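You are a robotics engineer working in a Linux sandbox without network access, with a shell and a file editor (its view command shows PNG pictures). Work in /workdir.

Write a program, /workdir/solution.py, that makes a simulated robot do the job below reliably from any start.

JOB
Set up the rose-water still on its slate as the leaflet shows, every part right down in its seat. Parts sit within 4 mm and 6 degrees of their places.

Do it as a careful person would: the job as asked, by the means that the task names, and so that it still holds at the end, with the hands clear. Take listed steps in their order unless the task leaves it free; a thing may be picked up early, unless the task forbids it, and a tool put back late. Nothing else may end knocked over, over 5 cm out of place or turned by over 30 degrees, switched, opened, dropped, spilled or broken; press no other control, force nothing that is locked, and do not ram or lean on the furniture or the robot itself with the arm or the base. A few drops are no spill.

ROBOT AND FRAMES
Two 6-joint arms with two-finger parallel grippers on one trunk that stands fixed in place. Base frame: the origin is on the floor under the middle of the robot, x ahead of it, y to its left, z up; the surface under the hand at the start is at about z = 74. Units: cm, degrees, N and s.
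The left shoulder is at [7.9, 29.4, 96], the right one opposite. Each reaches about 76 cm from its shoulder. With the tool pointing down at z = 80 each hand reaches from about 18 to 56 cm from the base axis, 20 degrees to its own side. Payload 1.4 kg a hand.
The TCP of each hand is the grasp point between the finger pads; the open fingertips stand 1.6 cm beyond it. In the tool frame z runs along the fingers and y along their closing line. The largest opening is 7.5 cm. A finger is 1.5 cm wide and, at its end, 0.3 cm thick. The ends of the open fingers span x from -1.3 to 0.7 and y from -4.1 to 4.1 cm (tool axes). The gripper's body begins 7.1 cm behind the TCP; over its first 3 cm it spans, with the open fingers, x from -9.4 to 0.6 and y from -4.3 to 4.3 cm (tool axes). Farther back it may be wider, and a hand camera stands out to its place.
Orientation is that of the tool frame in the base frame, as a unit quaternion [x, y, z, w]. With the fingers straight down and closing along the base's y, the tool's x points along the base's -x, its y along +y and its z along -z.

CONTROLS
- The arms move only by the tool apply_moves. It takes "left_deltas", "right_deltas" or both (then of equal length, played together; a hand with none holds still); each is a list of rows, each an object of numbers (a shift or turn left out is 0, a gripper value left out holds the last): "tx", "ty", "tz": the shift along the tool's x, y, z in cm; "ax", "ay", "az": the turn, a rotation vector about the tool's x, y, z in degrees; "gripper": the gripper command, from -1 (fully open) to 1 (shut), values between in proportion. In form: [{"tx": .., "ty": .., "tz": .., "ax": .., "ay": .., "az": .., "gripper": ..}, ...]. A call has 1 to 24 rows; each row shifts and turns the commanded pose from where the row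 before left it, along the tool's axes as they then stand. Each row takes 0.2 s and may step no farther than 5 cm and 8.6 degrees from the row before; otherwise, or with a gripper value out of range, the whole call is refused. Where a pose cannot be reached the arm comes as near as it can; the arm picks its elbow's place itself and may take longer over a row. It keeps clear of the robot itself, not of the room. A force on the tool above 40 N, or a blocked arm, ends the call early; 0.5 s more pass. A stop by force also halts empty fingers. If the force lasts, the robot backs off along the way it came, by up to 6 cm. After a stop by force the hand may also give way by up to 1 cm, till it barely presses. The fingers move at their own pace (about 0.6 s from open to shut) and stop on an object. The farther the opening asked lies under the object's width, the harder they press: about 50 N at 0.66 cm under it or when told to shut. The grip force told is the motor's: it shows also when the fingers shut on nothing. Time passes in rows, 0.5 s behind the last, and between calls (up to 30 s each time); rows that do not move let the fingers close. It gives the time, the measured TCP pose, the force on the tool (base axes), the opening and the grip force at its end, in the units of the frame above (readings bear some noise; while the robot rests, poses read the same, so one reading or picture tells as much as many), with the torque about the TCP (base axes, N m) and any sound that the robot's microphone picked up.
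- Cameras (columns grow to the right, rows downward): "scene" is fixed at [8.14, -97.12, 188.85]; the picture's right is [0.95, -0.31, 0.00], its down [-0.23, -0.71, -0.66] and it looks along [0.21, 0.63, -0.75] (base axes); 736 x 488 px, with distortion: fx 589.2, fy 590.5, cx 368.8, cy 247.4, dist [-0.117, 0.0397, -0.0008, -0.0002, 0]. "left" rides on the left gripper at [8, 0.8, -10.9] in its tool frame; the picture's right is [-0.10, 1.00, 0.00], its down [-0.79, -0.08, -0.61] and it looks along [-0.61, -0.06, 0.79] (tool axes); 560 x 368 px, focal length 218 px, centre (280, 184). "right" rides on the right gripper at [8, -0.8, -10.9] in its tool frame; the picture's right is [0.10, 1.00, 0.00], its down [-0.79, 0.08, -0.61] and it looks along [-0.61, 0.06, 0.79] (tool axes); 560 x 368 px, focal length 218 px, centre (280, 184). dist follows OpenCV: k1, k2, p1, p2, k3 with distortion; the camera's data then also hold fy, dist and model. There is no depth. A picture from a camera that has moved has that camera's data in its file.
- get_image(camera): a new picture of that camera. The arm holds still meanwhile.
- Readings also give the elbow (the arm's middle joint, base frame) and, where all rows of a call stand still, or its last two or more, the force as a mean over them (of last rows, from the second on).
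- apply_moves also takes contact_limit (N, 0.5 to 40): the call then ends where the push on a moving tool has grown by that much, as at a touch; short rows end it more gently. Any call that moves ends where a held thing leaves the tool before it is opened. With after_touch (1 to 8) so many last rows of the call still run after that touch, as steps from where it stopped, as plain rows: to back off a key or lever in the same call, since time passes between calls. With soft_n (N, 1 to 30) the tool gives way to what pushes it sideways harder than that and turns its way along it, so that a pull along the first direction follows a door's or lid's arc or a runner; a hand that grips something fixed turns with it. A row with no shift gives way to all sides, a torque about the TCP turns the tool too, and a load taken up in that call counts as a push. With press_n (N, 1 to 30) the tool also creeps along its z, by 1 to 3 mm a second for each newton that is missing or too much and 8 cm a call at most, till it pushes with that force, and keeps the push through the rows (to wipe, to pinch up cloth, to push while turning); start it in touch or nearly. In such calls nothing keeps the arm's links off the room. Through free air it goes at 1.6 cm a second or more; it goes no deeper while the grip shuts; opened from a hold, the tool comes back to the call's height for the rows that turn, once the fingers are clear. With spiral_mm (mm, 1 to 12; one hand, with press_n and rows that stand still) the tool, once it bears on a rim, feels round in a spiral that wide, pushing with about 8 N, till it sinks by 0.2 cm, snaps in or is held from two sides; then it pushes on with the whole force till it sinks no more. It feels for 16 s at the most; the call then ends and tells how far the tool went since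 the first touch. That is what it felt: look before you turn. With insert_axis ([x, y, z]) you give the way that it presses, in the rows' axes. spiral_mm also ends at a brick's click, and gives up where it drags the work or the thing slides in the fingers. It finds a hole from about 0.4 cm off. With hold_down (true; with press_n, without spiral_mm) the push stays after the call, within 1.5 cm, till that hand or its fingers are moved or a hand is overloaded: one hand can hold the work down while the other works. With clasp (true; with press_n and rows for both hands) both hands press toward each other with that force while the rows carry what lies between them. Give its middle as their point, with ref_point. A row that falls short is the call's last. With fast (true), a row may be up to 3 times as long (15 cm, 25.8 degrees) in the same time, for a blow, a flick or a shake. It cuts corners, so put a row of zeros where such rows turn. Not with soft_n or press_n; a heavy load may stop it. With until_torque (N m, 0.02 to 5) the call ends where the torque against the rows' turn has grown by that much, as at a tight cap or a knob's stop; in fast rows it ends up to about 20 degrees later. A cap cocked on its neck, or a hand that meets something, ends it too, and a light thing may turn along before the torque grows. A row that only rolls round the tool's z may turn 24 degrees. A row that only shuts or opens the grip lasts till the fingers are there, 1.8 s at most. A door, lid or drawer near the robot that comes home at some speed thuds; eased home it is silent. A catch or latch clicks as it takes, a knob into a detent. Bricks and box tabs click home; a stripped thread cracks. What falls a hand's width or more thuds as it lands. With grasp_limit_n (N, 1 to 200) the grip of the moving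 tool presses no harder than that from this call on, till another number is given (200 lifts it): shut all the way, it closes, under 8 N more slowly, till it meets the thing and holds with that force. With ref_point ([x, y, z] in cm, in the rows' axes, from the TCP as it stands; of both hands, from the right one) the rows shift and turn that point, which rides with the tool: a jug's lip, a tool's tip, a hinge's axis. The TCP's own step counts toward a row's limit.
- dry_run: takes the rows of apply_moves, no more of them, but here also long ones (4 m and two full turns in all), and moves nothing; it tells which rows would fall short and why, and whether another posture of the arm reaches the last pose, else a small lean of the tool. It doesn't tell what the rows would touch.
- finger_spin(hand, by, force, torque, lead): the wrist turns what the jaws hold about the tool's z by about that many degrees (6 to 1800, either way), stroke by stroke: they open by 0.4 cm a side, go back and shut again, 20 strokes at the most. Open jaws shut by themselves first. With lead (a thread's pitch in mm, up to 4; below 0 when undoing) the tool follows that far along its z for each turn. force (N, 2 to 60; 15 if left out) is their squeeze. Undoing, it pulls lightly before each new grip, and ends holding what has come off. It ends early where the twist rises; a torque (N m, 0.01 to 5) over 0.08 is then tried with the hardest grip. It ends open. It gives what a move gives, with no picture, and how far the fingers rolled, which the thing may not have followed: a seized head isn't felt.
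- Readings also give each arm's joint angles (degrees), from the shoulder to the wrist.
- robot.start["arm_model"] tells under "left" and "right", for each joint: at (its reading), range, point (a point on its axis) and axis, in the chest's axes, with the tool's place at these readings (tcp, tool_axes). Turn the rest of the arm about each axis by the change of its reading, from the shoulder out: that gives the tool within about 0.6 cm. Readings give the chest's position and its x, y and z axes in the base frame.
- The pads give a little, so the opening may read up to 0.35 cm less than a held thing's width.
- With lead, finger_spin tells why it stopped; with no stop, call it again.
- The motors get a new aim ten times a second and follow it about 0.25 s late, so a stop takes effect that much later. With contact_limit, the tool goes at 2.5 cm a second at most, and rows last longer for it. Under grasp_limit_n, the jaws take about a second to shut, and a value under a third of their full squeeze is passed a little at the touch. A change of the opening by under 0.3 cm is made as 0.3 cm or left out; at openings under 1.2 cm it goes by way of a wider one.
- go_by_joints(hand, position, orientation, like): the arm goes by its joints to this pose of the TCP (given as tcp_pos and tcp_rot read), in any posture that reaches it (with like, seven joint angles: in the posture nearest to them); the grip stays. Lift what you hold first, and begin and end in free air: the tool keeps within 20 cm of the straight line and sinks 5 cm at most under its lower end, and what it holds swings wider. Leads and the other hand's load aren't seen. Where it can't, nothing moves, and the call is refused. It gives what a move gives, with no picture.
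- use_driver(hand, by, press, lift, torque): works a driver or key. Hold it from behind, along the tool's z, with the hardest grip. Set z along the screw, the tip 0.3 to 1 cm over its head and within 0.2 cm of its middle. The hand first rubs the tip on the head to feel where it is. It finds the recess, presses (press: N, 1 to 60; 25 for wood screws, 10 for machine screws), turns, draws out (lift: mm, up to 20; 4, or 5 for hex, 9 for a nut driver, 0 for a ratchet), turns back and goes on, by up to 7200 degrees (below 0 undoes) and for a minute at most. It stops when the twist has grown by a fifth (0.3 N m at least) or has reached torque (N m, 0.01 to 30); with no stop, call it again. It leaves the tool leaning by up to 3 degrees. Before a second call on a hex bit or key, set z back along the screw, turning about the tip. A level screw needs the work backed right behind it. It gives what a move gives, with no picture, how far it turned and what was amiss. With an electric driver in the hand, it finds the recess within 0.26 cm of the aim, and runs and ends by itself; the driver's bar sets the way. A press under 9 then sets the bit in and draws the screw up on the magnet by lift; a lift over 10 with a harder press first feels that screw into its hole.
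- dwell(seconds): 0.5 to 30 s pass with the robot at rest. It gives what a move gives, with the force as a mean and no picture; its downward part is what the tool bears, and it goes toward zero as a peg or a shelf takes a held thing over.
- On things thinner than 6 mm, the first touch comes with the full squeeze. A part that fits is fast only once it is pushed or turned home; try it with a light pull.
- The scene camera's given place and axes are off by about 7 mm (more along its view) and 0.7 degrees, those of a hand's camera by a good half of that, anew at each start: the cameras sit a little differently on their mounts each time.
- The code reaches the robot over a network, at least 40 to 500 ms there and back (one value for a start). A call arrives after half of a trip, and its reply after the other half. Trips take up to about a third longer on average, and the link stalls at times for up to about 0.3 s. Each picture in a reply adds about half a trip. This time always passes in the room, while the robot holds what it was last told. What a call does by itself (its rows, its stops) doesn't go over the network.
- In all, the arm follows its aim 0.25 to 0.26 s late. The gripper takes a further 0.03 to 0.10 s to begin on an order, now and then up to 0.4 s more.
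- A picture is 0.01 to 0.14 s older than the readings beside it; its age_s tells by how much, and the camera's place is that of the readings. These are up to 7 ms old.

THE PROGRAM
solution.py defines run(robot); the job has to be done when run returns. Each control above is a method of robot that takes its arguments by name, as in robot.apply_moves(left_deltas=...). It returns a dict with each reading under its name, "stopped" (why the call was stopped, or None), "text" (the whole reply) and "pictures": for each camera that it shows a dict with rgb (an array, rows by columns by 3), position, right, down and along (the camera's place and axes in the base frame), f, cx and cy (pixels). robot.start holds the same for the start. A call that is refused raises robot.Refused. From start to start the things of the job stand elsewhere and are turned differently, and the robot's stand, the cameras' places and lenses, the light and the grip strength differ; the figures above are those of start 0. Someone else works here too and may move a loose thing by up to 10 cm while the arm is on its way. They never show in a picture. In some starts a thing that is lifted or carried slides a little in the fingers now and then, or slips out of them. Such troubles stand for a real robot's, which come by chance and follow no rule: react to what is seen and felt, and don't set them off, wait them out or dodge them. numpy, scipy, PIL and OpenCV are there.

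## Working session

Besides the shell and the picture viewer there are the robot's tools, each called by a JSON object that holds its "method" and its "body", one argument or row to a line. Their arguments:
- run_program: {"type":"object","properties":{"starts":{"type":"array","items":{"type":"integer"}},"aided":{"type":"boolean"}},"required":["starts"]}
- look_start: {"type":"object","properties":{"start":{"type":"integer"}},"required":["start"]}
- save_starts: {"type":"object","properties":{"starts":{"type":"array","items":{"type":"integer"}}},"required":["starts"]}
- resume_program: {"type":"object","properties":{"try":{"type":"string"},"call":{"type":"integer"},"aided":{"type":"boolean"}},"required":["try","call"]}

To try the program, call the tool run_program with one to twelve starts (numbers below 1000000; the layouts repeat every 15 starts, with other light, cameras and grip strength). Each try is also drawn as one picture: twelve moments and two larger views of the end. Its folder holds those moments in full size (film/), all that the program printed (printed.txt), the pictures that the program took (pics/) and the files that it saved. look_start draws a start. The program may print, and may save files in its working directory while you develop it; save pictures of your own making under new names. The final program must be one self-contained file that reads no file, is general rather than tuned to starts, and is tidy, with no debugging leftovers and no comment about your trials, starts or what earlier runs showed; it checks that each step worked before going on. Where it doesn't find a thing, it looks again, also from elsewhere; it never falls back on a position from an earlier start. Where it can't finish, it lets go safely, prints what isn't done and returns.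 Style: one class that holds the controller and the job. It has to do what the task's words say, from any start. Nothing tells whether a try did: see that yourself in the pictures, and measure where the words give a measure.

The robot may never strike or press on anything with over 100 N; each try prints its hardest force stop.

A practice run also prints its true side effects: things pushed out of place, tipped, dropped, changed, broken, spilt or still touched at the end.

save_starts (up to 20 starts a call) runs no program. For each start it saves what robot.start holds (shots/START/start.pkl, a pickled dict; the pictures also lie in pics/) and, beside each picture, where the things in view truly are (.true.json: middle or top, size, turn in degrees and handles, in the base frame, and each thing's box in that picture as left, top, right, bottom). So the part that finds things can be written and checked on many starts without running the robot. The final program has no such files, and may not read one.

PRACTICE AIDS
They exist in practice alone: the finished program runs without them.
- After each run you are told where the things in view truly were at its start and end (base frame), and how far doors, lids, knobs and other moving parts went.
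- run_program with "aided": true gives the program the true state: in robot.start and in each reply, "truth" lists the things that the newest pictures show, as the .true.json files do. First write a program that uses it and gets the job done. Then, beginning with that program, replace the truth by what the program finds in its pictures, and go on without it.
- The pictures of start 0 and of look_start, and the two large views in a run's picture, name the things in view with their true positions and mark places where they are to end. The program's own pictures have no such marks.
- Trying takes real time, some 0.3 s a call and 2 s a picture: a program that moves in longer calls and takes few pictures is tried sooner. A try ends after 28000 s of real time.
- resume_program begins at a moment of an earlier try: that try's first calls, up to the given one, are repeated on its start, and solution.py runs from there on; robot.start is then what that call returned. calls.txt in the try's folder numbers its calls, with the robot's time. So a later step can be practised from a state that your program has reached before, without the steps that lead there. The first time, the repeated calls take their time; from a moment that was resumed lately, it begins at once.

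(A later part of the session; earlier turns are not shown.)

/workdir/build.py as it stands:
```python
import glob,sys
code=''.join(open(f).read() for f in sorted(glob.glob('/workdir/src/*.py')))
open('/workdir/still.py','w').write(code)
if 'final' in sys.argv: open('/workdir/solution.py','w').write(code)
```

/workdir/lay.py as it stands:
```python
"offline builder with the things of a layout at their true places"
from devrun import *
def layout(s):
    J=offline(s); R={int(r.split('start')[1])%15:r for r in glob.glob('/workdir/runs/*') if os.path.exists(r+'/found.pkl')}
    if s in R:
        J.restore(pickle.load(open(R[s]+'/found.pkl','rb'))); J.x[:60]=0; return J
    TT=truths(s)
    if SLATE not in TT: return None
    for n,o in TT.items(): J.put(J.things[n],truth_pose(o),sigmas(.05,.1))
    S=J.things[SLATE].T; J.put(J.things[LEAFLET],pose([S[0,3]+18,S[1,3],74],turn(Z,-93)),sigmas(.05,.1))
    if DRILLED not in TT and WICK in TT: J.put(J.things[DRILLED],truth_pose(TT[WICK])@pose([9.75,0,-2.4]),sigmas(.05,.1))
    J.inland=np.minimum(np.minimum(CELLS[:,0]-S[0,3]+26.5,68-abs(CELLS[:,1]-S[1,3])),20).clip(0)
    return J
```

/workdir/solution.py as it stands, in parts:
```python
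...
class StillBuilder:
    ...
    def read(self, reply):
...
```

```bash
cd /workdir && cat src/b_models.py src/e_grips.py; cat devjob.py
```

```text
# ------------------------------------------------------------------------------------------------ the things

TABLE = 74.0
SLATE, SOCKETS, STEPPED, DRILLED, LEAFLET = 'slate base', (90, 210, 330), 'stepped rest', 'drilled rest', 'leaflet'
BURNER, BOTTLE, WICK, CONE = 'spirit burner', 'receiving bottle', 'wick holder', 'steel drip cone'
STOVE, TRIPOD, BOILER, POT = 'black stove ring', 'black tripod', 'copper boiler', 'cooler pot'
SIEVE, COIL, COLUMN, HELMET = 'petal sieve', 'cooling coil', 'petal column', 'copper helmet'
PIPE, DIAL = 'vapour pipe', 'dial thermometer'


def make_leaflet():
    """The leaning card and the space behind it; only its face is matched with pictures."""
    wedge = solid(block('white', [(x, y, z) for x in (-21.05, 21.05) for y, z in ((0, 0), (13.9, 26.3), (19, 0))]))
    wedge.creases = wedge.creases[wedge.creases[:, 1] < 0.1 + wedge.creases[:, 2] * 13.9 / 26.3]
    wedge.skin = wedge.skin[wedge.skin[:, 4] < -0.5]
    return wedge


def make_bodies():
    """The solid of each thing, standing upright on its origin."""
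    turns = np.linspace(0, 4, 57)
    helix = np.c_[3.35 * np.cos(2 * np.pi * turns), 3.35 * np.sin(2 * np.pi * turns), 3.7 + 1.025 * turns]
    feet = [turn(Z, a) @ X * 4.7 for a in SOCKETS]
    return {
        SLATE: solid(
            box('slate', (-14.95, 14.95), (-7.45, 7.45), (0.4, 1.8)),
            *[lathe('brass', [r, 1.8, r + 0.3, 1.8, r + 0.3, 2.27, r, 2.27], x * X)
              for r, x in ((5.55, -7.5), (2.8, -7.5), (2.0, 8.5))],
            *[lathe('brass', [.42, 1.8, .8, 1.8, .8, 2.6, .66, 2.6, .42, 2.33], f + 8.5 * X) for f in feet]),
        LEAFLET: make_leaflet(),
        STOVE: solid(lathe('black', [5.15, 0, 5.38, 0, 5.38, 7.75, 5.5, 7.75, 5.5, 8, 5.15, 8])),
        TRIPOD: solid(
            lathe('black', [3.4, 10.8, 5.2, 10.8, 5.2, 11.3, 4.6, 11.3, 4.6, 11.8, 4.3, 11.8, 4.3, 11.3, 3.4, 11.3]),
            *[lathe('black', [0, 0, .32, 0, .32, 10.8, 0, 10.8], f) for f in feet]),
        BOILER: solid(
            lathe('copper', [0, 0, 4.95, 0, 4.95, .8, 5.8, .85, 5.95, 1.3, 6.05, 2.8, 5.85, 4.5, 5.5, 5.55, 5.1, 6,
                             4.4, 6.45, 2.95, 7.1, 2.95, 8.8, 2.7, 8.8, 2.7, 7, 2.25, 7, 2.25, 6.7, 0, 6.7]),
            *[tube('brass', .22, [s * 5.6, -1.4, 4.75, s * 8.05, -1.4, 5.8, s * 8.05, 1.4, 5.8, s * 5.6, 1.4, 4.75])
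              for s in (1, -1)]),
        POT: solid(lathe('copper', [.52, 0, 4.12, 0, 4.12, 7.4, 4.2, 7.4, 4.2, 7.6, 3.95, 7.6, 3.95, .3, 1.12, .3,
                                    1.12, 1.4, .72, 1.4, .52, 1.1])),
        DRILLED: solid(box('wood', (-12.25, 12.25), (-3.5, 3.5), (0, 3.4))),
        STEPPED: solid(box('wood', (-10.2, 10.2), (-2.4, 2.4), (0, 1.8)),
                       box('wood', (-10.2, -5.8), (-2.4, 2.4), (0, 6.8))),
        PIPE: solid(
            lathe('copper', [0, 5, .5, 5, .5, 6.2, .65, 6.2, .65, 10.1, .38, 10.1, .3, 9.9, .3, 8, 0, 8], -8 * X),
            lathe('brass', [0, 6.2, .95, 6.2, .95, 6.55, 0, 6.55], -8 * X),
            tube('copper', .57, [-7.4, 0, 7.66, -4, 0, 8, 6.6, 0, 5.4, 7.6, 0, 4.7, 8, 0, 3.55, 8, 0, 1.75]),
            lathe('brass', [0, 1.2, .95, 1.2, .95, 1.55, 0, 1.55], 8 * X),
            lathe('copper', [0, 0, .5, 0, .5, 1.2, 0, 1.2], 8 * X)),
        HELMET: solid(lathe('copper', [0, 0, 2.6, 0, 2.6, .8, 3.05, .8, 3.05, 1, 2.85, 1, 3.4, 1.8, 3.6, 2.3, 3.6, 2.75,
                                       3.4, 3.3, 2.85, 4.1, 2, 4.7, .95, 5.2, .95, 6.8, .77, 6.8, .62, 6.6, .62, 5.2,
                                       0, 5.2])),
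        COLUMN: solid(lathe('copper', [2.35, 0, 2.6, 0, 2.6, .8, 3.05, .8, 3.05, 1, 2.87, 1, 2.87, 5.6, 2.97, 5.6,
                                       2.97, 5.8, 2.68, 5.8, 2.68, 1, 2.35, 1])),
        COIL: solid(
            lathe('copper', [0, 0, .43, 0, .43, 2.6, 0, 2.6]),
            lathe('brass', [0, 2.6, 1, 2.6, 1, 3.2, 0, 3.2]),
            tube('copper', .35, np.vstack([[0.6, 0, 3.05], helix, [0.6, 0, 8.95]])),
            lathe('brass', [0, 8.9, .65, 8.9, .95, 9.4, .95, 11.8, .78, 11.8, .63, 11.6, .63, 10, 0, 10])),
        BURNER: solid(lathe('brass', [0, 0, 2.7, 0, 2.7, 2.1, 2.55, 2.3, 1.2, 2.6, 1.2, 3.2, .9, 3.2, .78, 3.05,
                                      .78, 2, 0, 2])),
        SIEVE: solid(lathe('copper', [0, 0, 2.6, 0, 2.6, .25, 0, .25]),
                     lathe('brass', [0, .25, .35, .25, .35, 1.55, .6, 1.55, .6, 2.7, .52, 2.8, 0, 2.8])),
        BOTTLE: solid(lathe('glass', [0, 0, 1.88, 0, 1.88, 4.25, .92, 5.4, .92, 6.6, .65, 6.6, .65, 4.5, 0, 4.5])),
        DIAL: solid(lathe('steel', [0, 0, .2, .2, .2, 1.5, .5, 1.5, .5, 2.1, 1.75, 2.1, 1.75, 3.05, 0, 3.05]),
                    lathe('white', [0, 3, 1.62, 3, 1.62, 3.1, 0, 3.1])),
        CONE: solid(lathe('steel', [0, 0, .45, 0, .45, 1.8, 1, 1.8, 1, 2, 2, 3, 2, 3.8, 1.88, 3.8, 1.88, 3.1,
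                                    .27, 1.9, 0, 1.9])),
        WICK: solid(lathe('brass', [0, 0, .65, 0, .65, 1, 1.1, 1, 1.1, 1.85, .4, 1.85, .4, 2.3, 0, 2.3]),
                    lathe('white', [0, 2.3, .33, 2.3, .33, 2.9, 0, 2.9])),
    }


def make_finger(side):
    """One finger in the tool's frame, with its pad at y = 0."""
    cuts = [[(x, side * y, z) for x in across for y in through] for z, across, through in (
        (1.58, (0, .6), (-.08, .21)), (1, (-.67, .68), (-.06, .28)), (-1.3, (-2.92, .68), (.05, .71)),
        (-6.1, (-7.1, .72), (.34, 2.65)))]
    finger = solid(*[block('black', a + b) for a, b in zip(cuts, cuts[1:])])
    finger.creases = finger.creases[(abs(finger.creases[:, 5]) > 0.1) | (finger.creases[:, 2] > 1.5)]
    return finger


# --------------------------------------------------------------------------------------------- seats and grips

def step(part, base, x, z, clear, *mouths, turns=0):
    """A part sits at x, z on its base, comes down from clear above that, and enters a mouth at each further height.

    A part that isn't free to face any way has so many turns that are alike.
    """
    return Record(part=part, base=base, seat=pose([x, 0, z]), clear=clear, mouths=mouths, turns=turns)


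STEPS = {s.part: s for s in (
    step(BURNER, SLATE, -7.5, 1.96, 3, 0.5), step(BOTTLE, SLATE, 8.5, 1.9, 3.5, 0.5),
    step(WICK, BURNER, 0, 2.12, 3.5, 1.0), step(CONE, BOTTLE, 0, 4.75, 4.3, 1.8),
    step(STOVE, SLATE, -7.5, 1.89, 7.5, 0.5), step(TRIPOD, SLATE, 8.5, 1.82, 11, 0.8, turns=3),
    step(BOILER, STOVE, 0, 7.0, 3.5, 1.0, turns=2), step(POT, TRIPOD, 0, 11.32, 3, 0.55),
    step(SIEVE, BOILER, 0, 7.0, 4.3, 1.8), step(COIL, POT, 0, -1.3, 11, 5.5, 2.4),
    step(COLUMN, BOILER, 0, 8.0, 4, 0.8), step(HELMET, COLUMN, 0, 5.02, 3.3, 0.8),
    step(PIPE, HELMET, 8, 0.6, 3.5, 1.2, turns=1), step(DIAL, PIPE, -8, 8.54, 3.7, 1.5))}
PUSH, RUBS = 1.0, (0.17, 0.33)

# For things that aren't round: the turn after which they look alike, and the turns that colours can't tell apart.
UNROUND = {SLATE: (360, [0, 180]), LEAFLET: (360, [0]), STEPPED: (360, [0, 180]), DRILLED: (180, [0]), PIPE: (360, [0]),
           BOILER: (180, np.arange(0, 180, 15)), TRIPOD: (120, np.arange(0, 120, 10)), COIL: (90, np.arange(0, 360, 45))}
ROUNDS = [(LEAFLET, STOVE, TRIPOD), (DRILLED, STEPPED, BOILER, POT), (PIPE, HELMET, COLUMN, COIL, BURNER, BOTTLE),
          (SIEVE, CONE, DIAL, WICK)]
# Where a hand goes to look over the table: heading, distance, height, pitch and the heading that it looks toward.
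SURVEY = [(22, 28, 102, 12), (30, 39, 97, 28, -38), (2, 42, 100, 18), (-22, 36, 98, 26, 35), (-28, 38, 102, 24),
          (-45, 30, 102, 12), (-5, 25, 101, 5)]
STANDS = [(PIPE, STEPPED, pose(0.6 * Z)), (WICK, DRILLED, pose([9.75, 0, 2.4])), (WICK, DRILLED, pose([-9.75, 0, 2.4]))]


def hold(frame, gap, aside=0, slant=0, toll=0):
    """Pads so far apart on a frame's z (or at a height on the part's axis) or aside of it, with the hand either way round.

    They close across that line or at a slant to it. A makeshift hold has a toll; one over 4 is so rough that
    the part may shift as the pads close.
    """
    frame = pose(frame * Z) if np.isscalar(frame) else frame
    return [(frame, pose(y * Y, turn(X, a)), gap, toll) for y, a in sorted({(aside, slant), (-aside, -slant)})]


HOLDS = {
    BURNER: hold(1.7, 5.4),
    BOTTLE: hold(3.2, 3.76) + hold(6.05, 1.84),
    WICK: (hold(1.6, 2.2) + hold(1.85, 2.2) + hold(1.3, 2.2, toll=1) + hold(0.5, 1.3, toll=3)
           + hold(1.45, 3, -0.16, 65, toll=5)),
    CONE: (hold(3.4, 4) + hold(1, 0.9, toll=3) + hold(3.5, 0.15, 1.94, toll=4) + hold(1.9, 4.5, 0.78, 60, toll=5)
           + hold(3, 1.9, 1.3, 110, toll=9)),
    STOVE: hold(7, 0.3, 5.3) + hold(1, 0.23, 5.27, toll=2),
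    TRIPOD: hold(11.1, 1.8, 4.3),
    BOILER: hold(8.2, 5.9),
    POT: hold(6.6, 0.22, 4.05),
    SIEVE: hold(2.25, 1.2) + hold(0.12, 5.2, toll=4),
    COIL: hold(10.8, 1.9) + hold(1.3, 0.86),
    COLUMN: (hold(3.5, 5.74) + hold(5, 5.74) + hold(5.6, 5.94) + hold(0.9, 6.1, toll=3) + hold(4.9, 0.25, 2.8, toll=4)
             + hold(2.9, 5.8, 2.4, 90, toll=4)),
    HELMET: hold(6.1, 1.9) + hold(0.6, 5.9, toll=6),
    PIPE: (hold(pose([-8, 0, 9.3]), 1.3) + hold(pose([8, 0, 2.7]), 1.14)
           + hold(pose([0, 0, 7.02], turn(Y, 103.8)), 1.14)),
    DIAL: (hold(2.6, 3.5) + hold(2.3, 3.5, toll=1) + hold(1, 0.4, toll=4) + hold(2.6, 1, 1.2, 90, toll=4)
           + hold(1.57, 3.45, 0.82, 58, toll=5))}
SQUEEZE = {BOTTLE: 32, CONE: 22, DIAL: 25, WICK: 35, SIEVE: 35}
WEIGHTS = {STOVE: 1.9, TRIPOD: 1.1, BOILER: 1.7, POT: 0.9, COIL: 0.8, COLUMN: 0.5, HELMET: 0.6, BURNER: 0.5}
TIPPY = (COIL, CONE, DIAL)
SPINS, APPROACH, LIFT = 36, 5.5, 4
ALL_ROUND = spin(np.arange(SPINS)[:, None] * 360 / SPINS)


def make_grips(name, body):
    """The hand's poses in a part's frame, by spin and kind, with their costs and each kind's gap between the pads."""
    pitches = np.arange(-172, 181, 8) if name in (PIPE, COIL) else np.r_[-170:-100:10, -100:100:5, 100:181:10]
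    depths = [(0, 0, 0), (0, 0.6, 0.2), (0.25, 1.1, 0.7)] + [(0.3, 1.35, 2)] * (name in (COLUMN, CONE, DIAL, WICK))
    kinds = [(frame, pads @ pose(R=tool_turn(0, pitch)) @ pose([-x, 0, -z]), gap, cost + toll, toll > 4)
             for frame, pads, gap, toll in HOLDS[name] for pitch in pitches for x, z, cost in depths]
    frames, local, gaps, costs, rough = map(np.array, zip(*kinds))
    hands, clear = frames @ ALL_ROUND @ local, True
    for widths, least in ((opening(gaps), 0.2), (gaps, -0.7)):
        balls = np.array([hand_balls(0, width) for width in widths])
        room = np.array([body.distance(carry(T, balls[..., :3]).reshape(-1, 3)).reshape(len(gaps), -1) for T in hands])
        clear &= ((room - balls[..., 3]) / balls[..., 4]).min(-1) > least
    some = clear.any(0)
    return Record(name=name, T=hands[:, some], gap=gaps[some], rough=rough[some],
                  cost=np.where(clear, costs, np.inf)[:, some])


def middle(thing, T):
    return carry(T, [thing.body.centre])[0]


def opening(gap, spare=3.0):
    return np.minimum(gap + spare, 7.5)


def touching(body, R):
    return pose(-(body.cloud @ R[2]).min() * Z, R)


def resting_poses(name, body, doubt=0.0):
    """The poses in which a part lies still on a flat top at z = 0, with some doubt as to where its weight is."""
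    if name == PIPE:
        return [touching(body, turn(X, 94.6 * side) @ turn(Z, -1.5 * side)) for side in (1, -1)]
    r, z = np.hypot(*body.cloud[:, :2].T), body.cloud[:, 2]
    outlines = np.r_[np.c_[r, z], np.c_[-r, z]].round(2)
    hull, weight = ConvexHull(outlines), np.array([0, body.skin[:, 2].mean()])
    poses = {0: np.eye(4)}
    for (a, b), (nr, nz, offset) in zip(outlines[hull.simplices], hull.equations):
        if nr > -0.01 and -doubt < (weight - a) @ unit(b - a) < norm(b - a) + doubt and norm(b - a) > 1 - doubt:
            tilt = np.degrees(np.arctan2(abs(nr), -nz))
            poses.setdefault(round(tilt / 6), pose(-offset * Z, turn(Y, tilt)))
    return list(poses.values())


def table_poses(thing, fallen):
    """The poses, turned every way, in which a thing may be met on a flat top; only tippy ones fall by themselves."""
    rests = resting_poses(thing.name, thing.body, 0.3 * fallen) if thing.name in STEPS else [np.eye(4)]
    return [spin(a) @ T for T in rests if fallen or T[2, 2] > (-0.99 if thing.name in TIPPY else 0.99)
            for a in np.arange(0, UNROUND.get(thing.name, [1])[0] if abs(T[2, 2]) > 0.99 else 360,
                               np.clip(60 / thing.body.radius, 4, 30))]


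def stances(name, body):
    """The poses in which a part may be left on a flat top: its resting poses, and leans from which it falls to one."""
    found, weight = [], [body.skin[:, :3].mean(0)]
    for rest, T in enumerate(resting_poses(name, body)):
        upright = T[2, 2] > 0.99
        if T[2, 2] < -0.99 or upright and name in (COIL, DIAL):
            continue
        found.append(Record(T=T, rest=rest, steady=True, cost=6 * (name in TIPPY) if upright else 1.5))
        for a in (-55, -30, 30, 55)[2 * upright:] if name != PIPE else ():
            leans = [touching(body, R) for R in turn(Y, np.linspace(0, 1.2 * a, 7)) @ T[:3, :3]]
            if (np.diff([carry(lean, weight)[0, 2] for lean in leans]) > 0).all():
                found.append(Record(T=leans[5], rest=rest, steady=False, cost=abs(a) / 30))
    for stance in found:
        stance.T = pose(-carry(stance.T, [body.centre])[0] * [1, 1, 0]) @ stance.T
    return found


def surface(body, rng, count=900):
    """So many random points on a body's sharp edges, and twice as many on its faces."""
    edges, faces = rng.choice(body.creases, count), rng.choice(body.skin, 2 * count)
    return np.vstack([edges[:, :3] + edges[:, 3:] * rng.uniform(-0.17, 0.17, (count, 1)),
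                      faces[:, :3] + np.cross(faces[:, 3:], rng.uniform(-0.25, 0.25, (2 * count, 3)))])


def pad_contacts(points):
    """How closing pads would meet points given in tool frames: the gap, its middle, and the slope to slip off by."""
    x, y, z = np.moveaxis(points.astype(np.float32), -1, 0)
    depth = np.minimum(np.minimum(1.55 - z, 0.62 - x), np.minimum(1.6 + x - z, 3.5 - abs(y)))
    reach = np.array([[np.where(depth > least, side * y, -9) for side in (1, -1)] for least in (0, 0.3)])
    outer, inner = reach.max(-1)
    a, b = points[np.arange(len(points)), reach[0].argmax(-1)]
    slope = np.degrees(np.arctan((outer - inner).max(0) / 0.3)) + angle(a - b, Y) / 2 + 90 * (inner.sum(0) < 0.5)
    return outer.sum(0).clip(0), (a + b)[:, 1] / 2 * (outer.sum(0) > 0), slope


def box_distance(points, low, high):
    return norm(points - np.clip(points, low, high), axis=-1)


def ball_distance(points, balls):
    square = (points ** 2).sum(1)[:, None] - 2 * points @ balls[:, :3].T + (balls[:, :3] ** 2).sum(1)
    return (np.sqrt(np.maximum(square, 0)) - balls[:, 3]).min(1)


"dev: verbose job wrapper"
from devrun import *
def kind(p): return getattr(p.finish,'func',p.finish).__name__
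class D(Dev):
    cur=None; verbose=1
    def say(s,*a):
        print(*a,file=s.log,flush=True)
    def __init__(s,robot):
        s.log=open('log.txt','w'); super().__init__(robot)
    def off(s):
        th=s.cur
        if th is None or th.T is None: return ''
        T=s.place(th); G=s.seat_pose(th.name); d=T[:3,3]-G[:3,3]
        return 'off %s tilt %.1f'%(d,angle(T[:3,2],Z)) if norm(d)<14 else ''
    def glide(s,arm,T,*a,**k):
        super().glide(arm,T,*a,**k); H=s.hand(arm)
        s.say('  glide err',H[:3,3]-T[:3,3],'%.1f'%np.degrees(norm(untwist(inv(T)@H)[3:])),s.off())
    def search(s,th,views,fallen=False):
        O=super().search(th,views,fallen)
        if fallen: s.say('SEARCH',[short(t.name) for t in th],*['%s%s t%d %.2f/%.2f'%(short(o.thing.name),o.place.round(1),angle(o.T[:3,2],Z),o.rank,o.rating) for o in O[:4]])
        return O
    def accept(s,o,least):
        was=o.thing.T; super().accept(o,least)
        if was is None and o.thing.T is not None and s.inland is not None and least!=.4: t=s.truth.get(o.thing.name,{}); s.say('FOUND',o.thing.name,o.place,'%d'%angle(o.T[:3,2],Z),'%.2f'%o.rating,'true',t.get('centre'),t.get('tilt'))
    def recover(s,th):
        s.say('RECOVER width',th.holder.width); super().recover(th)
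    def put_aside(s,th):
        s.say('ASIDE',th.name,th.misses); super().put_aside(th)
    def move(s,th,early=False):
        try: super().move(th,early)
        except Exception:
            import traceback; s.say('GIVEUP',traceback.format_exc()); raise
    def lose(s,th):
        s.say('LOSE',th.name,th.T[:3,3],s.truth.get(th.name,{}).get('centre')); super().lose(th)
    def survey(s):
        t=time.time(); super().survey(); save(s,'survey'); s.say('SURVEY %.0f'%(time.time()-t))
    def set_down(s,th,T):
        s.say('SET_DOWN',th.name,T[:3,3],T[:3,2]); super().set_down(th,T)
    def tell(s,n,arms,sups,t=None):
        e=''
        if t and t.name in s.truth and t.T is not None: e='true c%s foot %.1f tilt %s'%(s.truth[t.name]['centre'],s.truth[t.name]['foot_top_z'][0],s.truth[t.name]['tilt'])
        bad=[short(k)+':%.2f/%d'%(x.share,x.length) for sp in sups for k,x in sp.items() if k in s.things and x.share<.33 and x.length>20]
        s.say(' look',n,''.join(a.name[0] for a in arms),*['%.2f/%d'%(sp[t.name].share,sp[t.name].length) for sp in sups if t and t.name in sp],s.off(),e,*bad)
    def look(s,arm):
        v=super().look(arm); s.tell(v.n,[arm],[v.support]); return v
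    def absorb(s,v,*a):
        s.lastsup=getattr(s,'lastsup',[])[-5:]+[super().absorb(v,*a).support]; return v
    def confirm(s,t,*arms):
        s.lastsup=[]
        try: b=super().confirm(t,*arms)
        except Setback: s.tell(s.nshot,arms,s.lastsup,t); raise
        s.tell('%d%s'%(s.nshot,'*'*(len(s.lastsup)//len(arms)-1)),arms,b.supports,t); return b
    def follow(s,arm,path,push=None):
        super().follow(arm,path,push)
        if push and len(push)==11 and push[0]: s.say('  rub',s.off())
    def pick(s,th,p):
        s.cur=None; s.say('PICK',th.name,p.arm.name,'cost %.1f pitch %d %s t=%d'%(p.cost,angle((th.T@p.grip)[:3,2],-Z),kind(p),s.t)); super().pick(th,p); s.say(' width',p.arm.width,'gap',p.gap)
    def pass_on(s,th,plan):
        p=plan; s.say('PASS',th.name,p.arm.name,middle(th,p.target),'gap',p.gap); super().pass_on(th,p)
    def insert(s,th):
        s.cur=th; s.say('INSERT',th.name); super().insert(th); s.say('DONE',th.name,s.off())
def call_of(run,n):
    return [int(l.split()[0]) for l in open(f'/workdir/runs/{run}/calls.txt') if 'get_image' in l][n-1]
def resumed(robot,run,n,cls=D):
    "a builder as it stood right after look n of that run"
    J=offline(int(run.split('start')[1])%15,cls); J.log=open('log.txt','w'); os.makedirs('snap',exist_ok=True)
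    v=J.load('/workdir/runs/'+run,n); J.absorb(v); J.robot=robot; J.nshot=n; return J
SEATS={BURNER:(7.5,1.8),BOTTLE:(-8.5,1.8),WICK:(7.5,4),CONE:(-8.5,6.6),STOVE:(7.5,1.8),TRIPOD:(-8.5,1.8),BOILER:(7.5,8.8),POT:(-8.5,13),SIEVE:(7.5,15.8),COIL:(-8.5,11.8),COLUMN:(7.5,16.8),HELMET:(7.5,21.8),PIPE:(-.5,22.4),DIAL:(7.5,31.0)}
def report(J):
    tr=J.robot.get_image(camera='scene').get('truth')
    if tr is None: return
    for o in tr: J.truth[o['name']]=o
    S=J.truth[SLATE]; bad=[]; R=turn(Z,S['yaw']+90)
    for n,(y,z) in SEATS.items():
        o=J.truth.get(n)
        if not o: bad.append(short(n)+' unseen'); continue
        d=np.r_[o['centre'][:2],o['foot_top_z'][0]]-np.r_[S['centre'][:2],74]-R@[0,y,z]
        if norm(d[:2])>.33 or abs(d[2])>.21 or o['tilt']>3: bad.append('%s %s tilt %s'%(short(n),d.round(1),o['tilt']))
    print('CHECK',bad or 'all good','looks',J.nshot)
def hook(J):
    import still
    def p(*a):
        print(*a); J.say(a[0].replace('Setback:','SETBACK'))
    still.print=p; return J
def main(robot):
    J=hook(D(robot))
    try: J.work()
    finally: report(J)
class Dropper(D):
    "practice: lets go of some parts on the way"
    def arm_drops(s,share,only=None):
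        r=np.random.default_rng(int(os.getcwd().split('start')[-1])); s.drops={}
        for n in STEPS:
            k,f=r.choice([1,2,2,2,3,4]),r.uniform(.25,1)
            if r.random()<share and (not only or short(n) in only): s.drops[n]=[k,f]
        return s
    def follow(s,arm,path,push=None):
        d=arm.held and s.drops.get(arm.held.name)
        if d:
            d[0]-=1
            if d[0]==0:
                super().follow(arm,path[:max(1,int(len(path)*d[1]))]); s.say('DROP',arm.held.name,s.place(arm.held)[:3,3])
                s.send(arm,[{'gripper':float(1-opening(arm.gap,1.5)/3.75)}]); s.robot.dwell(seconds=1); s.send(arm,[{'gripper':1.0}]); raise Setback('practice drop')
        super().follow(arm,path,push)
def drops(robot,share,only=None):
    J=hook(Dropper(robot).arm_drops(share,only))
    try: J.work()
    finally: report(J)
def carry_on(robot,run,n):
    J=hook(resumed(robot,run,n))
    try:
        for name in STEPS:
            if name not in J.seated: J.move(J.things[name])
    finally: J.stand_back(); report(J)
```

```bash
cd /workdir && python3 build.py final && wc solution.py && python3 -c "import ast;ast.parse(open('solution.py').read())" && cat src/a_geo.py | head -60
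```

```text
  2123  14539 116229 solution.py
"""Sets up the rose-water still on its slate in the order of the leaflet.

Every part has a small solid model. The hand cameras' pictures are matched against the models' edges, and one
Kalman filter keeps both the parts' poses and the arms' own errors. A planner picks grasps and paths that keep
clear of everything seen. Each part is lined up over its seat under both cameras, lowered, let go and checked.
Units are cm and degrees; twists hold cm and radians.
"""
from contextlib import suppress
from functools import partial
from types import SimpleNamespace as Record

import cv2
import numpy as np
from scipy.linalg import block_diag
from scipy.ndimage import maximum_filter, maximum_filter1d
from scipy.sparse.csgraph import dijkstra
from scipy.spatial import ConvexHull, cKDTree
from scipy.spatial.transform import Rotation

X, Y, Z = np.eye(3)
inv, norm = np.linalg.inv, np.linalg.norm


# ---------------------------------------------------------------------------------------------------- poses

def unit(v):
    v = np.asarray(v, float)
    return v / np.maximum(norm(v, axis=-1, keepdims=True), 1e-12)


def skew(v):
    return np.cross(np.eye(3), v)


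def turn(axis, degrees):
    """The rotation about an axis, or one for each angle of an array."""
    K, a = skew(unit(axis)), np.radians(degrees)[..., None, None]
    return np.eye(3) + np.sin(a) * K + (1 - np.cos(a)) * (K @ K)


def pose(p=(0, 0, 0), R=np.eye(3)):
    p, R = np.asarray(p, float), np.asarray(R)
    T = np.zeros(np.broadcast_shapes(p.shape[:-1], R.shape[:-2]) + (4, 4))
    T[..., :3, :3], T[..., :3, 3], T[..., 3, 3] = R, p, 1
    return T


def spin(degrees):
    return pose(R=turn(Z, degrees))


def carry(T, points):
    return np.asarray(points, float) @ np.swapaxes(T[..., :3, :3], -1, -2) + T[..., None, :3, 3]


def twist(v, pivot=np.zeros(3)):
    R = Rotation.from_rotvec(v[..., 3:]).as_matrix()
    return pose(v[..., :3] + pivot - R @ pivot, R)
```

{"method": "run_program", "body": {
  "starts": [36,37]
}}

```text
start 36: the program ran to its end; ended at 848 s after 480 calls; force stops 0; side effects: none; picture: runs/029_start36/film.png
truly, at the start (base frame, cm): spirit burner middle [41.7, 10.6, 75.6], turned 176.0 degrees; wick holder middle [61.8, -27.0, 77.9], turned -90.0 degrees; black stove ring middle [59.1, 24.1, 78.0], turned -122.0 degrees; copper boiler middle [40.2, 33.6, 78.4], turned -1.0 degrees; petal sieve middle [60.9, 42.9, 75.4], turned -109.0 degrees; petal column middle [69.3, 5.0, 76.9], turned 83.0 degrees; copper helmet middle [44.1, 19.9, 77.4], turned -91.0 degrees; receiving bottle middle [48.8, -26.0, 77.3], turned 41.0 degrees; steel drip cone middle [70.0, -12.1, 75.9], turned 142.0 degrees; black tripod middle [45.9, -53.9, 79.9], turned 40.0 degrees; cooler pot middle [32.8, -30.5, 77.8], turned 11.0 degrees; cooling coil middle [73.4, -42.5, 79.9], turned 117.0 degrees; vapour pipe middle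 [34.6, -7.8, 79.7], turned -87.0 degrees; dial thermometer middle [54.8, -36.6, 75.5], turned 32.0 degrees; drilled rest middle [61.8, -36.8, 75.7], turned -90.0 degrees
truly, at the end (base frame, cm): black stove ring middle [54.8, 2.5, 79.8], turned -141.0 degrees; copper boiler middle [54.9, 2.4, 87.2], turned -91.0 degrees; petal column middle [54.8, 2.5, 93.7], turned 103.0 degrees; copper helmet middle [54.8, 2.5, 99.2], turned -111.0 degrees; receiving bottle middle [54.9, -13.5, 79.1], turned 76.0 degrees; steel drip cone middle [54.8, -13.6, 82.5], turned 143.0 degrees; black tripod middle [54.7, -13.5, 81.7], turned 150.0 degrees; cooler pot middle [54.7, -13.4, 90.8], turned 14.0 degrees; cooling coil middle [54.8, -13.4, 91.7], turned 143.0 degrees; vapour pipe middle [54.8, -5.4, 101.5], turned -90.0 degrees; dial thermometer middle [54.8, 2.5, 106.6], turned 72.0 degrees; drilled rest middle [61.7, -36.7, 75.7], turned -90.0 degrees; stepped rest middle [34.5, -7.8, 77.4], turned -87.0 degrees
Setback: the black tripod isn't where it was.
The still is set up.

start 37: the program ran to its end; ended at 859 s after 487 calls; force stops 0; side effects: none; picture: runs/029_start37/film.png
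truly, at the start (base frame, cm): spirit burner middle [36.0, 17.9, 75.6], turned 101.0 degrees; wick holder middle [61.8, -27.0, 77.9], turned -90.0 degrees; black stove ring middle [62.7, 22.6, 78.0], turned -140.0 degrees; copper boiler middle [48.3, 47.2, 78.4], turned 175.0 degrees; petal sieve middle [48.5, 21.5, 75.4], turned -95.0 degrees; petal column middle [66.9, 42.1, 76.9], turned -106.0 degrees; copper helmet middle [37.7, 31.0, 77.4], turned 159.0 degrees; receiving bottle middle [40.6, -20.1, 77.3], turned -20.0 degrees; steel drip cone middle [70.8, -25.3, 75.9], turned 109.0 degrees; black tripod middle [49.2, -45.7, 79.9], turned 29.0 degrees; cooler pot middle [47.2, -31.6, 77.8], turned -72.0 degrees; cooling coil middle [72.1, -51.0, 79.9], turned 27.0 degrees; vapour pipe middle [35.9, -3.9, 79.7], turned -77.0 degrees; dial thermometer middle [33.4, -33.7, 75.5], turned 46.0 degrees; stepped rest middle [35.9, -3.9, 77.4], turned -77.0 degrees; drilled rest middle [61.8, -36.8, 75.7], turned -90.0 degrees
truly, at the end (base frame, cm): black stove ring middle [54.7, 2.5, 79.8], turned -154.0 degrees; copper boiler middle [54.8, 2.5, 87.2], turned 89.0 degrees; petal column middle [54.7, 2.5, 93.7], turned -145.0 degrees; copper helmet middle [54.8, 2.5, 99.2], turned 141.0 degrees; receiving bottle middle [54.8, -13.4, 79.1], turned -7.0 degrees; steel drip cone middle [54.8, -13.4, 82.5], turned 140.0 degrees; black tripod middle [54.9, -13.5, 81.7], turned 30.0 degrees; cooler pot middle [55.0, -13.4, 90.8], turned -82.0 degrees; cooling coil middle [55.0, -13.4, 91.7], turned 63.0 degrees; vapour pipe middle [54.8, -5.5, 101.5], turned -89.0 degrees; dial thermometer middle [54.7, 2.4, 106.6], turned 87.0 degrees; drilled rest middle [61.8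, -36.7, 75.7], turned -90.0 degrees
Setback: the black tripod isn't where it was.
The still is set up.
```

View /workdir/runs/029_start36/film.png

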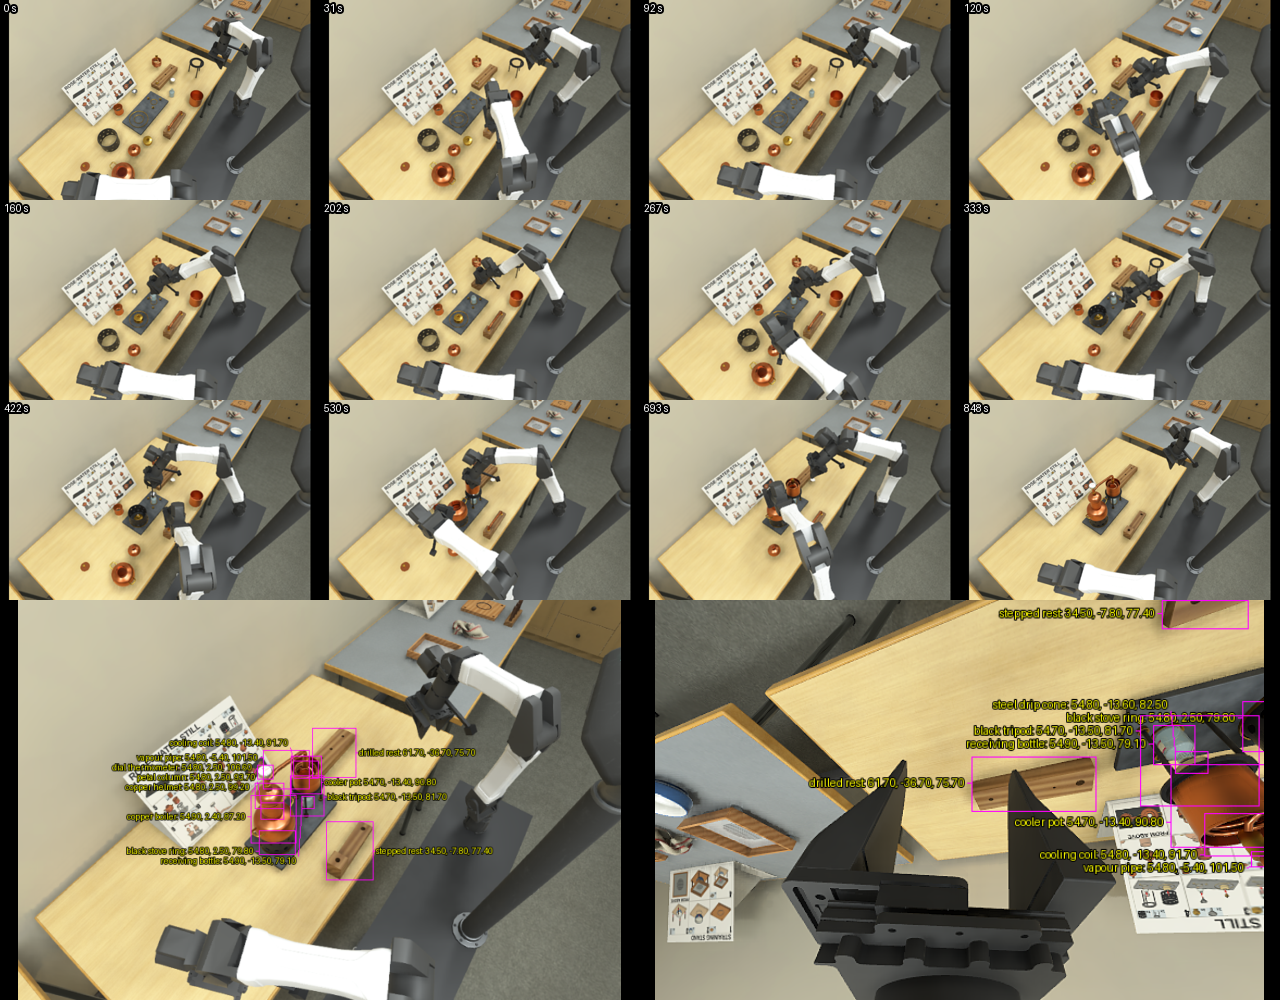

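```bash
cd /workdir
cat t42.py; cat t43.py; cat exp.py; cat devrun.py
```

```text
"L8 cone with the rest shifted"
from lay import *
import t43
cv2.setNumThreads(1)
J=offline(8); J.load('runs/027_start38',54); th=J.things[CONE]; R=J.things[DRILLED]; R0=R.T; arm=J.arms[1]
for n in (WICK,): J.things[n].T=J.seat_pose(n)
print(R0[:3,:2].T)
for d in eval(sys.argv[1]):
  for k in range(2):
    R.T=R0@pose([*d,0]); t=time.time(); p=J.pinch(th,J.world())
    if not p: print(d,'none'); continue
    H=th.T@p.grip; q=J.joints_for(arm,H); g,b=J.gaps(arm,q[None],opening(p.gap),J.world()); c=t43.contacts(H)
    print(d,'%.0fs cost %.1f gap %.1f pitch %d slant %d'%(time.time()-t,p.cost,p.gap,angle(H[:3,2],-Z),angle(H[:3,1],th.T[:3,2])),c[-1],H[:3,3],q[2:].round(),'room %.2f/%d'%(g.min(),g.argmin()),flush=True)
"contact normals of candidate pinches on the L8 cone"
from lay import *
J=offline(8); J.load('runs/027_start38',54); th=J.things[CONE]; arm=J.arms[1]; J.things[WICK].T=J.seat_pose(WICK)
a=np.arange(0,360,1.5); prof=np.array([(0,0),(.45,0),(.45,1.8),(1,1.8),(1,2),(2,3),(2,3.8),(1.88,3.8)])
pp=np.vstack([np.linspace(p,q,int(norm(q-p)/.06)+2) for p,q in zip(prof,prof[1:])])
pts=carry(th.T,np.array([[r*np.cos(t),r*np.sin(t),z] for r,z in pp for t in np.radians(a)]))
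def contacts(H):
    L=carry(inv(H),pts); o=[]
    for s in (1,-1):
        def reach(dx,dz):
            x,y,z=(L-[dx,0,dz]).T; m=(np.min([1.55-z,.62-x,1.6+x-z],0)>0); i=np.where(m,s*y,-9).argmax(); return s*y[i],L[i]
        r,p=reach(0,0); e=.15
        o.append((p,unit([-(reach(e,0)[0]-reach(-e,0)[0])/2/e,s,-(reach(0,e)[0]-reach(0,-e)[0])/2/e])))
    (p,n),(q,m)=o; return 'gap %.2f'%(p-q)[1],p,q,n,m,'angles %d %d'%(angle(n,p-q),angle(m,q-p))
if __name__=='__main__':
  p=J.pinch(th); H0=th.T@p.grip
  for dx,dz in ((0,0),(.3,0),(0,.5),(.3,.5),(0,1),(.3,1),(-.3,0),(0,-.3)):
    H=H0@pose([dx,0,dz]); q=J.joints_for(arm,H); g,b=J.gaps(arm,q[None],5.7,J.world(CONE))
    print(dx,dz,*contacts(H),'q3 %.0f fingers %.2f rest %.2f'%(q[2],g[0,:54].min(),g[0,54:].min()))
from devjob import *
def go(robot,run,n,off,force,seed=0):
    J=hook(resumed(robot,run,n)); th=J.things[CONE]; arm=J.arms[1]; k=[0]
    def scene(tag):
        r=robot.get_image(camera='scene'); o=[o for o in r['truth'] if o['name']==CONE]; d=[o for o in r['truth'] if o['name']==DRILLED]
        print(tag,o and (o[0]['centre'],o[0]['yaw'],o[0]['tilt']),d and d[0]['centre'],'w %.2f'%arm.width,carry(inv(J.hand(arm)),[middle(th,J.place(th))])[0])
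    p=J.pinch(th); p.grip=p.grip@pose(off); J.park(J.other(arm)); J.open_to(arm,opening(p.gap))
    J.travel(arm,J.joints_for(arm,pose(APPROACH*p.way)@th.T@p.grip))
    for far in (2,0,0):
        J.confirm(th,arm); J.glide(arm,pose(far*p.way)@th.T@p.grip,.5)
    scene('there'); print('goal',carry(inv(p.grip),[th.body.centre])[0],arm.q)
    for w in (4.4,3.8):
        J.open_to(arm,w); scene('closing')
    J.send(arm,[{'gripper':1.0}],grasp_limit_n=force); J.read(robot.dwell(seconds=1)); scene('shut')
    J.hand_over(th,arm); J.glide(arm,pose(4*Z)@J.hand(arm),.5); scene('lifted'); J.read(robot.dwell(seconds=10)); scene('later')
"dev wrapper: logs looks and calls"
from dev import *
import os
class Dev(StillBuilder):
    def __init__(s,robot):
        s.nshot=0; s.t=0; s.calls=[]; s.truth={}; super().__init__(robot); os.makedirs('snap',exist_ok=True)
    def read(s,reply):
        s.t=reply.get('time_s',0); s.last=reply; return super().read(reply)
    def state(s):
        return dict(x=s.x.copy(),P=s.P.copy(),seated=list(s.seated),lost=dict(s.lost),inland=None if s.inland is None else s.inland.astype(np.float16),things={n:(t.T,t.holder and t.holder.name) for n,t in s.things.items()},extra={n:{k:v for k,v in vars(t).items() if k in('gap','misses')} for n,t in s.things.items()},
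          arms={a.name:{k:v for k,v in vars(a).items() if k!='held'} for a in s.arms})
    def restore(s,d):
        s.x=d['x'].copy(); s.P=d['P'].astype(float); s.seated=list(d['seated']); s.inland=d.get('inland'); s.lost=dict(d.get('lost',{})); A={a.name:a for a in s.arms}
        for a in s.arms: vars(a).update(d['arms'][a.name]); a.held=None; a.table=list(a.table)
        for n,(T,h) in d['things'].items():
            t=s.things[n]; t.T=T; t.holder=A.get(h)
            if h: A[h].held=t
            vars(t).update(d.get('extra',{}).get(n,{}))
    def shoot(s,arm):
        g=s.robot.get_image; box=[]
        class Spy:
            def get_image(_,**k): box.append(g(**k)); return box[0]
        r=s.robot; s.robot=Spy()
        try: v=super().shoot(arm)
        finally: s.robot=r
        for o in box[0].get('truth',[]): s.truth[o['name']]=o
        s.nshot+=1; v.n=s.nshot
        d={k:x for k,x in vars(v).items() if k not in('arm','tones','maps','rgb')}; d['arm']=arm.name
        pickle.dump(dict(view=d,state=s.state(),truth=box[0].get('truth'),t=s.t,jpg=cv2.imencode('.png',v.rgb)[1]),open('snap/%03d.pkl'%v.n,'wb'))
        return v
    def load(s,run,n,restore=True):
        d=pickle.load(open('%s/snap/%03d.pkl'%(run,n),'rb'))
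        if restore: s.restore(d['state'])
        v=Record(**d['view']); v.arm=s.arms[v.arm=='right']; v.rgb=cv2.imdecode(d['jpg'],1); v.tones=tones(v.rgb); v.maps={}; v.wander=0; v.truth=d['truth']; return v
class Null:
    def __init__(s,start=0): s.start=pickle.load(open(f'/workdir/shots/{start}/start.pkl','rb'))
def offline(start=0,cls=Dev):
    J=cls.__new__(cls); J.nshot=0; J.t=0; J.calls=[]; J.truth={}; StillBuilder.__init__(J,Null(start)); return J
def save(J,tag): pickle.dump(J.state(),open('snap/%s.pkl'%tag,'wb'))
```

```bash
cd /workdir && cat src/g_see.py
```

```text
    # ------------------------------------------------------------------------------------------------- seeing

    def shoot(self, arm):
        """A new view from a hand's camera."""
        picture = self.robot.get_image(camera=arm.name)['pictures'][arm.name]
        q = backward(arm, self.camera_reading(picture) @ inv(arm.mount))
        arm.q = arm.q if np.isnan(q).any() else q
        rgb = np.asarray(picture['rgb'])
        return Record(arm=arm, q={a.name: a.q for a in self.arms}, width={a.name: a.width for a in self.arms},
                      f=picture['f'], middle=np.array([picture['cx'], picture['cy']]) - 0.5, rgb=rgb,
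                      size=np.array(rgb.shape[1::-1]), tones=tones(rgb), maps={}, support={}, wander=0)

    def stage(self, view):
        """All that the view's camera may see: the pose of each from the camera, and its twists for the state."""
        hands = {arm.name: self.hand_link(arm, view.q[arm.name]) for arm in self.arms}
        view.T, A_camera = self.linked(hands[view.arm.name], view.arm.mount, slice(view.arm.at.stop - 6, view.arm.at.stop))
        links = {}
        for name, (T, A) in hands.items():
            for side, body in self.fingers.items():
                links[name, side] = body, T @ pose(Y * side * view.width[name] / 2), A
            links[name, 0] = self.palm, T, A
        for name, thing in self.things.items():
            if thing.T is not None:
                parent = hands[thing.holder.name] if thing.holder else self.parent_link(None)
                links[name] = thing.body, *self.linked(parent, thing.T, thing.at)
        return {key: Record(key=key, body=body, T=inv(view.T) @ T, A=adjoint(inv(T)) @ (A - A_camera))
                for key, (body, T, A) in links.items()}

    def hidden(self, view, items, points):
        """Which points, given from the camera, are out of the picture or behind something."""
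        out = ~in_frame(view, points)
        other = self.other(view.arm)
        balls = self.balls(other, view.q[other.name], view.width[other.name])[FINGER_BALLS:]
        centres, far = carry(inv(view.T), balls[:, :3]), norm(points, axis=1, keepdims=True)
        along = np.clip(points @ centres.T / far, 0, far)
        out |= ((centres ** 2).sum(1) - 2 * along * (points @ centres.T / far) + along ** 2 < balls[:, 3] ** 2).any(1)
        for item in items.values():
            centre = middle(item, item.T)
            along = np.clip(points @ centre / far[:, 0], 0, far[:, 0])
            live = np.flatnonzero(~out & (norm(points * along[:, None] / far - centre, axis=1) < item.body.radius + 0.2))
            if len(live):
                back = inv(item.T)
                out[live] = blocked(item.body, back[:3, 3], carry(back, points[live]))
        return out

    def show_edges(self, view, items, only=None):
        """Gives each item the edge points that it shows in the view; returns the items that show enough."""
        drawn = []
        for item in items.values():
            centre = middle(item, item.T)
            aside = angle(centre, Z) - np.degrees(np.arcsin(min(item.body.radius / norm(centre), 1)))
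            if aside < 57 and (item.key == only if only else item.body is not self.palm and item.key != LEAFLET):
                edges = outline(item.body, inv(item.T)[:3, 3])
                item.edges = edges[np.arange(len(edges)) * 0.618 % 1 < 32 / norm(centre)]
                drawn.append(item)
        if not drawn:
            return []
        out = self.hidden(view, items, np.vstack([carry(item.T, item.edges[:, :3]) for item in drawn]))
        for item, gone in zip(drawn, np.split(out, np.cumsum([len(item.edges) for item in drawn]))):
            item.edges = item.edges[~gone]
        return [item for item in drawn if len(item.edges) >= 12]

    def line_up(self, view):
        """Moves the state roughly onto the picture wherever it is too unsure for matching edge by edge."""
        kept = self.P
        shown = self.show_edges(view, self.stage(view))
        groups = {}
        for item in shown:
            thing = self.things.get(item.key)
            loose = thing and (thing.holder or thing.name in view.doubted)
            groups.setdefault(item.key if loose else item.key[0] if thing is None else 'table', []).append(item)
        for key in sorted(groups, key=lambda key: (key != view.arm.name, key != 'table')):
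            now = self.stage(view)
            lead = now[max(groups[key], key=lambda item: len(item.edges)).key]
            offsets = [inv(lead.T) @ now[item.key].T for item in groups[key]]
            edges = np.vstack([np.c_[carry(T, item.edges[:, :3]), item.edges[:, 3:] @ T[:3, :3].T]
                               for T, item in zip(offsets, groups[key])])
            covariance = lead.A @ self.P @ lead.A.T
            J = pixel_slopes(view, lead.T, edges[:, :3], edge_normals(view, lead.T, edges)[1])
            if ((J @ covariance) * J).sum(1).mean() > 1 and len(edges) >= 30:
                found = match_edges([(view, lead.T, edges)], covariance * 1.5, self.rng)
                self.learn(lead.A, found, sigmas(0.01, 0.03))
        self.P = kept

    def absorb(self, view, doubted=()):
        """Updates the state from a view's edges, and notes how well each thing in it is borne out."""
        for arm in self.arms:
            T = forward(arm, view.q[arm.name])[0]
            travel = untwist(inv(arm.seen_at) @ T)
            memory = np.exp(-norm(travel[:3]) / 25 - norm(travel[3:]))
            at = np.arange(len(self.x))[arm.at][WANDER]
            self.x[at] *= memory
            self.P[at] *= memory
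            self.P[:, at] *= memory
            self.P[np.ix_(at, at)] += (1 - memory ** 2) * ARM_ERRORS[3]
            arm.seen_at = T
        prior, view.doubted = self.x.copy(), doubted
        self.line_up(view)
        shown = self.show_edges(view, self.stage(view))
        for item in shown:
            item.near, item.slack = trace(view, item.T, item.edges), np.zeros(6)
        for blur in (1.5, 1.5, 1.2, 1, 0.8, 0.8, 0.7, 0.7):
            now, info, pull = self.stage(view), np.zeros_like(self.P), np.zeros_like(self.x)
            for item in shown:
                item.T, item.A = now[item.key].T, now[item.key].A
                self.weigh_edges(view, item, blur)
                info += item.A.T @ item.info @ item.A
                pull += item.A.T @ item.pull
            P = np.linalg.solve(np.eye(len(self.x)) + self.P @ info, self.P)
            step = prior + P @ (pull + info @ (self.x - prior)) - self.x
            self.x = self.x + step
            for item in shown:
                item.slack = item.play @ (item.pull - item.info @ item.A @ step)
        self.P = (P + P.T) / 2
        self.settle_state()
        view.wander = self.x[view.arm.at][WANDER].copy()
        view.support = {item.key: Record(share=item.support, length=item.near.share.sum()) for item in shown}
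        return view

    @staticmethod
    def weigh_edges(view, item, blur):
        """What an item's edges say about its pose from the camera, allowing for faults of its model."""
        T = item.T @ twist(item.slack)
        weight, error, J = edge_errors(view, T, item.near, blur)
        item.support = weight.sum() / item.near.share.sum()
        weight *= 0.6 * np.clip((item.support - 0.3) / 0.15, 0, 1)
        info = J.T @ (J * weight[:, None])
        centre = item.edges[:, :3].mean(0)
        ray, size = inv(T)[:3, 3] - centre, 0.5 + norm(item.edges[:, :3].std(0))
        play = sigmas(0.015 + 0.0012 * norm(ray), 2 / size)
        play[:3, :3] += np.outer(ray, ray) * ((0.025 + 0.0008 * norm(ray)) / size) ** 2
        item.play = adjoint(pose(centre)) @ play @ adjoint(pose(centre)).T
        soften = inv(np.eye(6) + info @ item.play)
        item.info, item.pull = soften @ info, soften @ (J.T @ (weight * error) + info @ item.slack)

    def tally(self, support):
        """Counts for each thing how often in a row it hasn't been where it should be."""
        for name, seen in support.items():
            if name in self.things and seen.length > 20 and not 0.33 < seen.share < 0.45:
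                plain = seen.share < 0.2 and seen.length > 50
                self.things[name].misses = self.things[name].misses + 1 + plain if seen.share < 0.4 else 0

    def look(self, arm):
        view = self.absorb(self.shoot(arm))
        self.tally(view.support)
        return view

    def slacken(self, thing, scale):
        """Allows for a thing having slid in the fingers or on what it stands on."""
        if thing.holder:
            about = adjoint(inv(thing.T))
            slack = about @ sigmas([0.25, 0.08, 0.25], [1.5, 4, 1.5]) @ about.T
        else:
            slack = self.standing(thing.T, 0.2) + (scale > 1) * sigmas(0.06, 1.5)
        self.loosen(thing, slack * scale ** 2)

    def confirm(self, thing, *arms):
        """Looks at a thing, which has to be about where it is thought to be; a poor fit is tried with more slack."""
        views, before, fits = [self.shoot(arm) for arm in arms], self.belief(), []
        for scale, order in ((0, 1), (2, 1), (4, -1)):
            self.believe(before)
            self.slacken(thing, scale)
            for arm in arms:
                self.jolt(arm, scale / 3)
            supports = [self.absorb(view, [thing.name]).support for view in views[::order]]
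            seen = [s[thing.name] for s in supports if thing.name in s] or [Record(share=0.5, length=1)]
            share = np.average([s.share for s in seen], weights=[s.length ** 0.5 for s in seen])
            fits.append(Record(merit=share - 0.02 * scale, belief=self.belief(), supports=supports))
            if all(s.share > 0.56 - 1.2 / s.length for s in seen):
                break
        best = max(fits, key=lambda fit: fit.merit)
        self.believe(best.belief if best.merit > 0.37 else before)
        for support in best.supports:
            self.tally(support)
        if best.merit <= 0.37:
            thing.misses = 2
            raise Setback(f'the {thing.name} isn\'t where it was')
        return best
```

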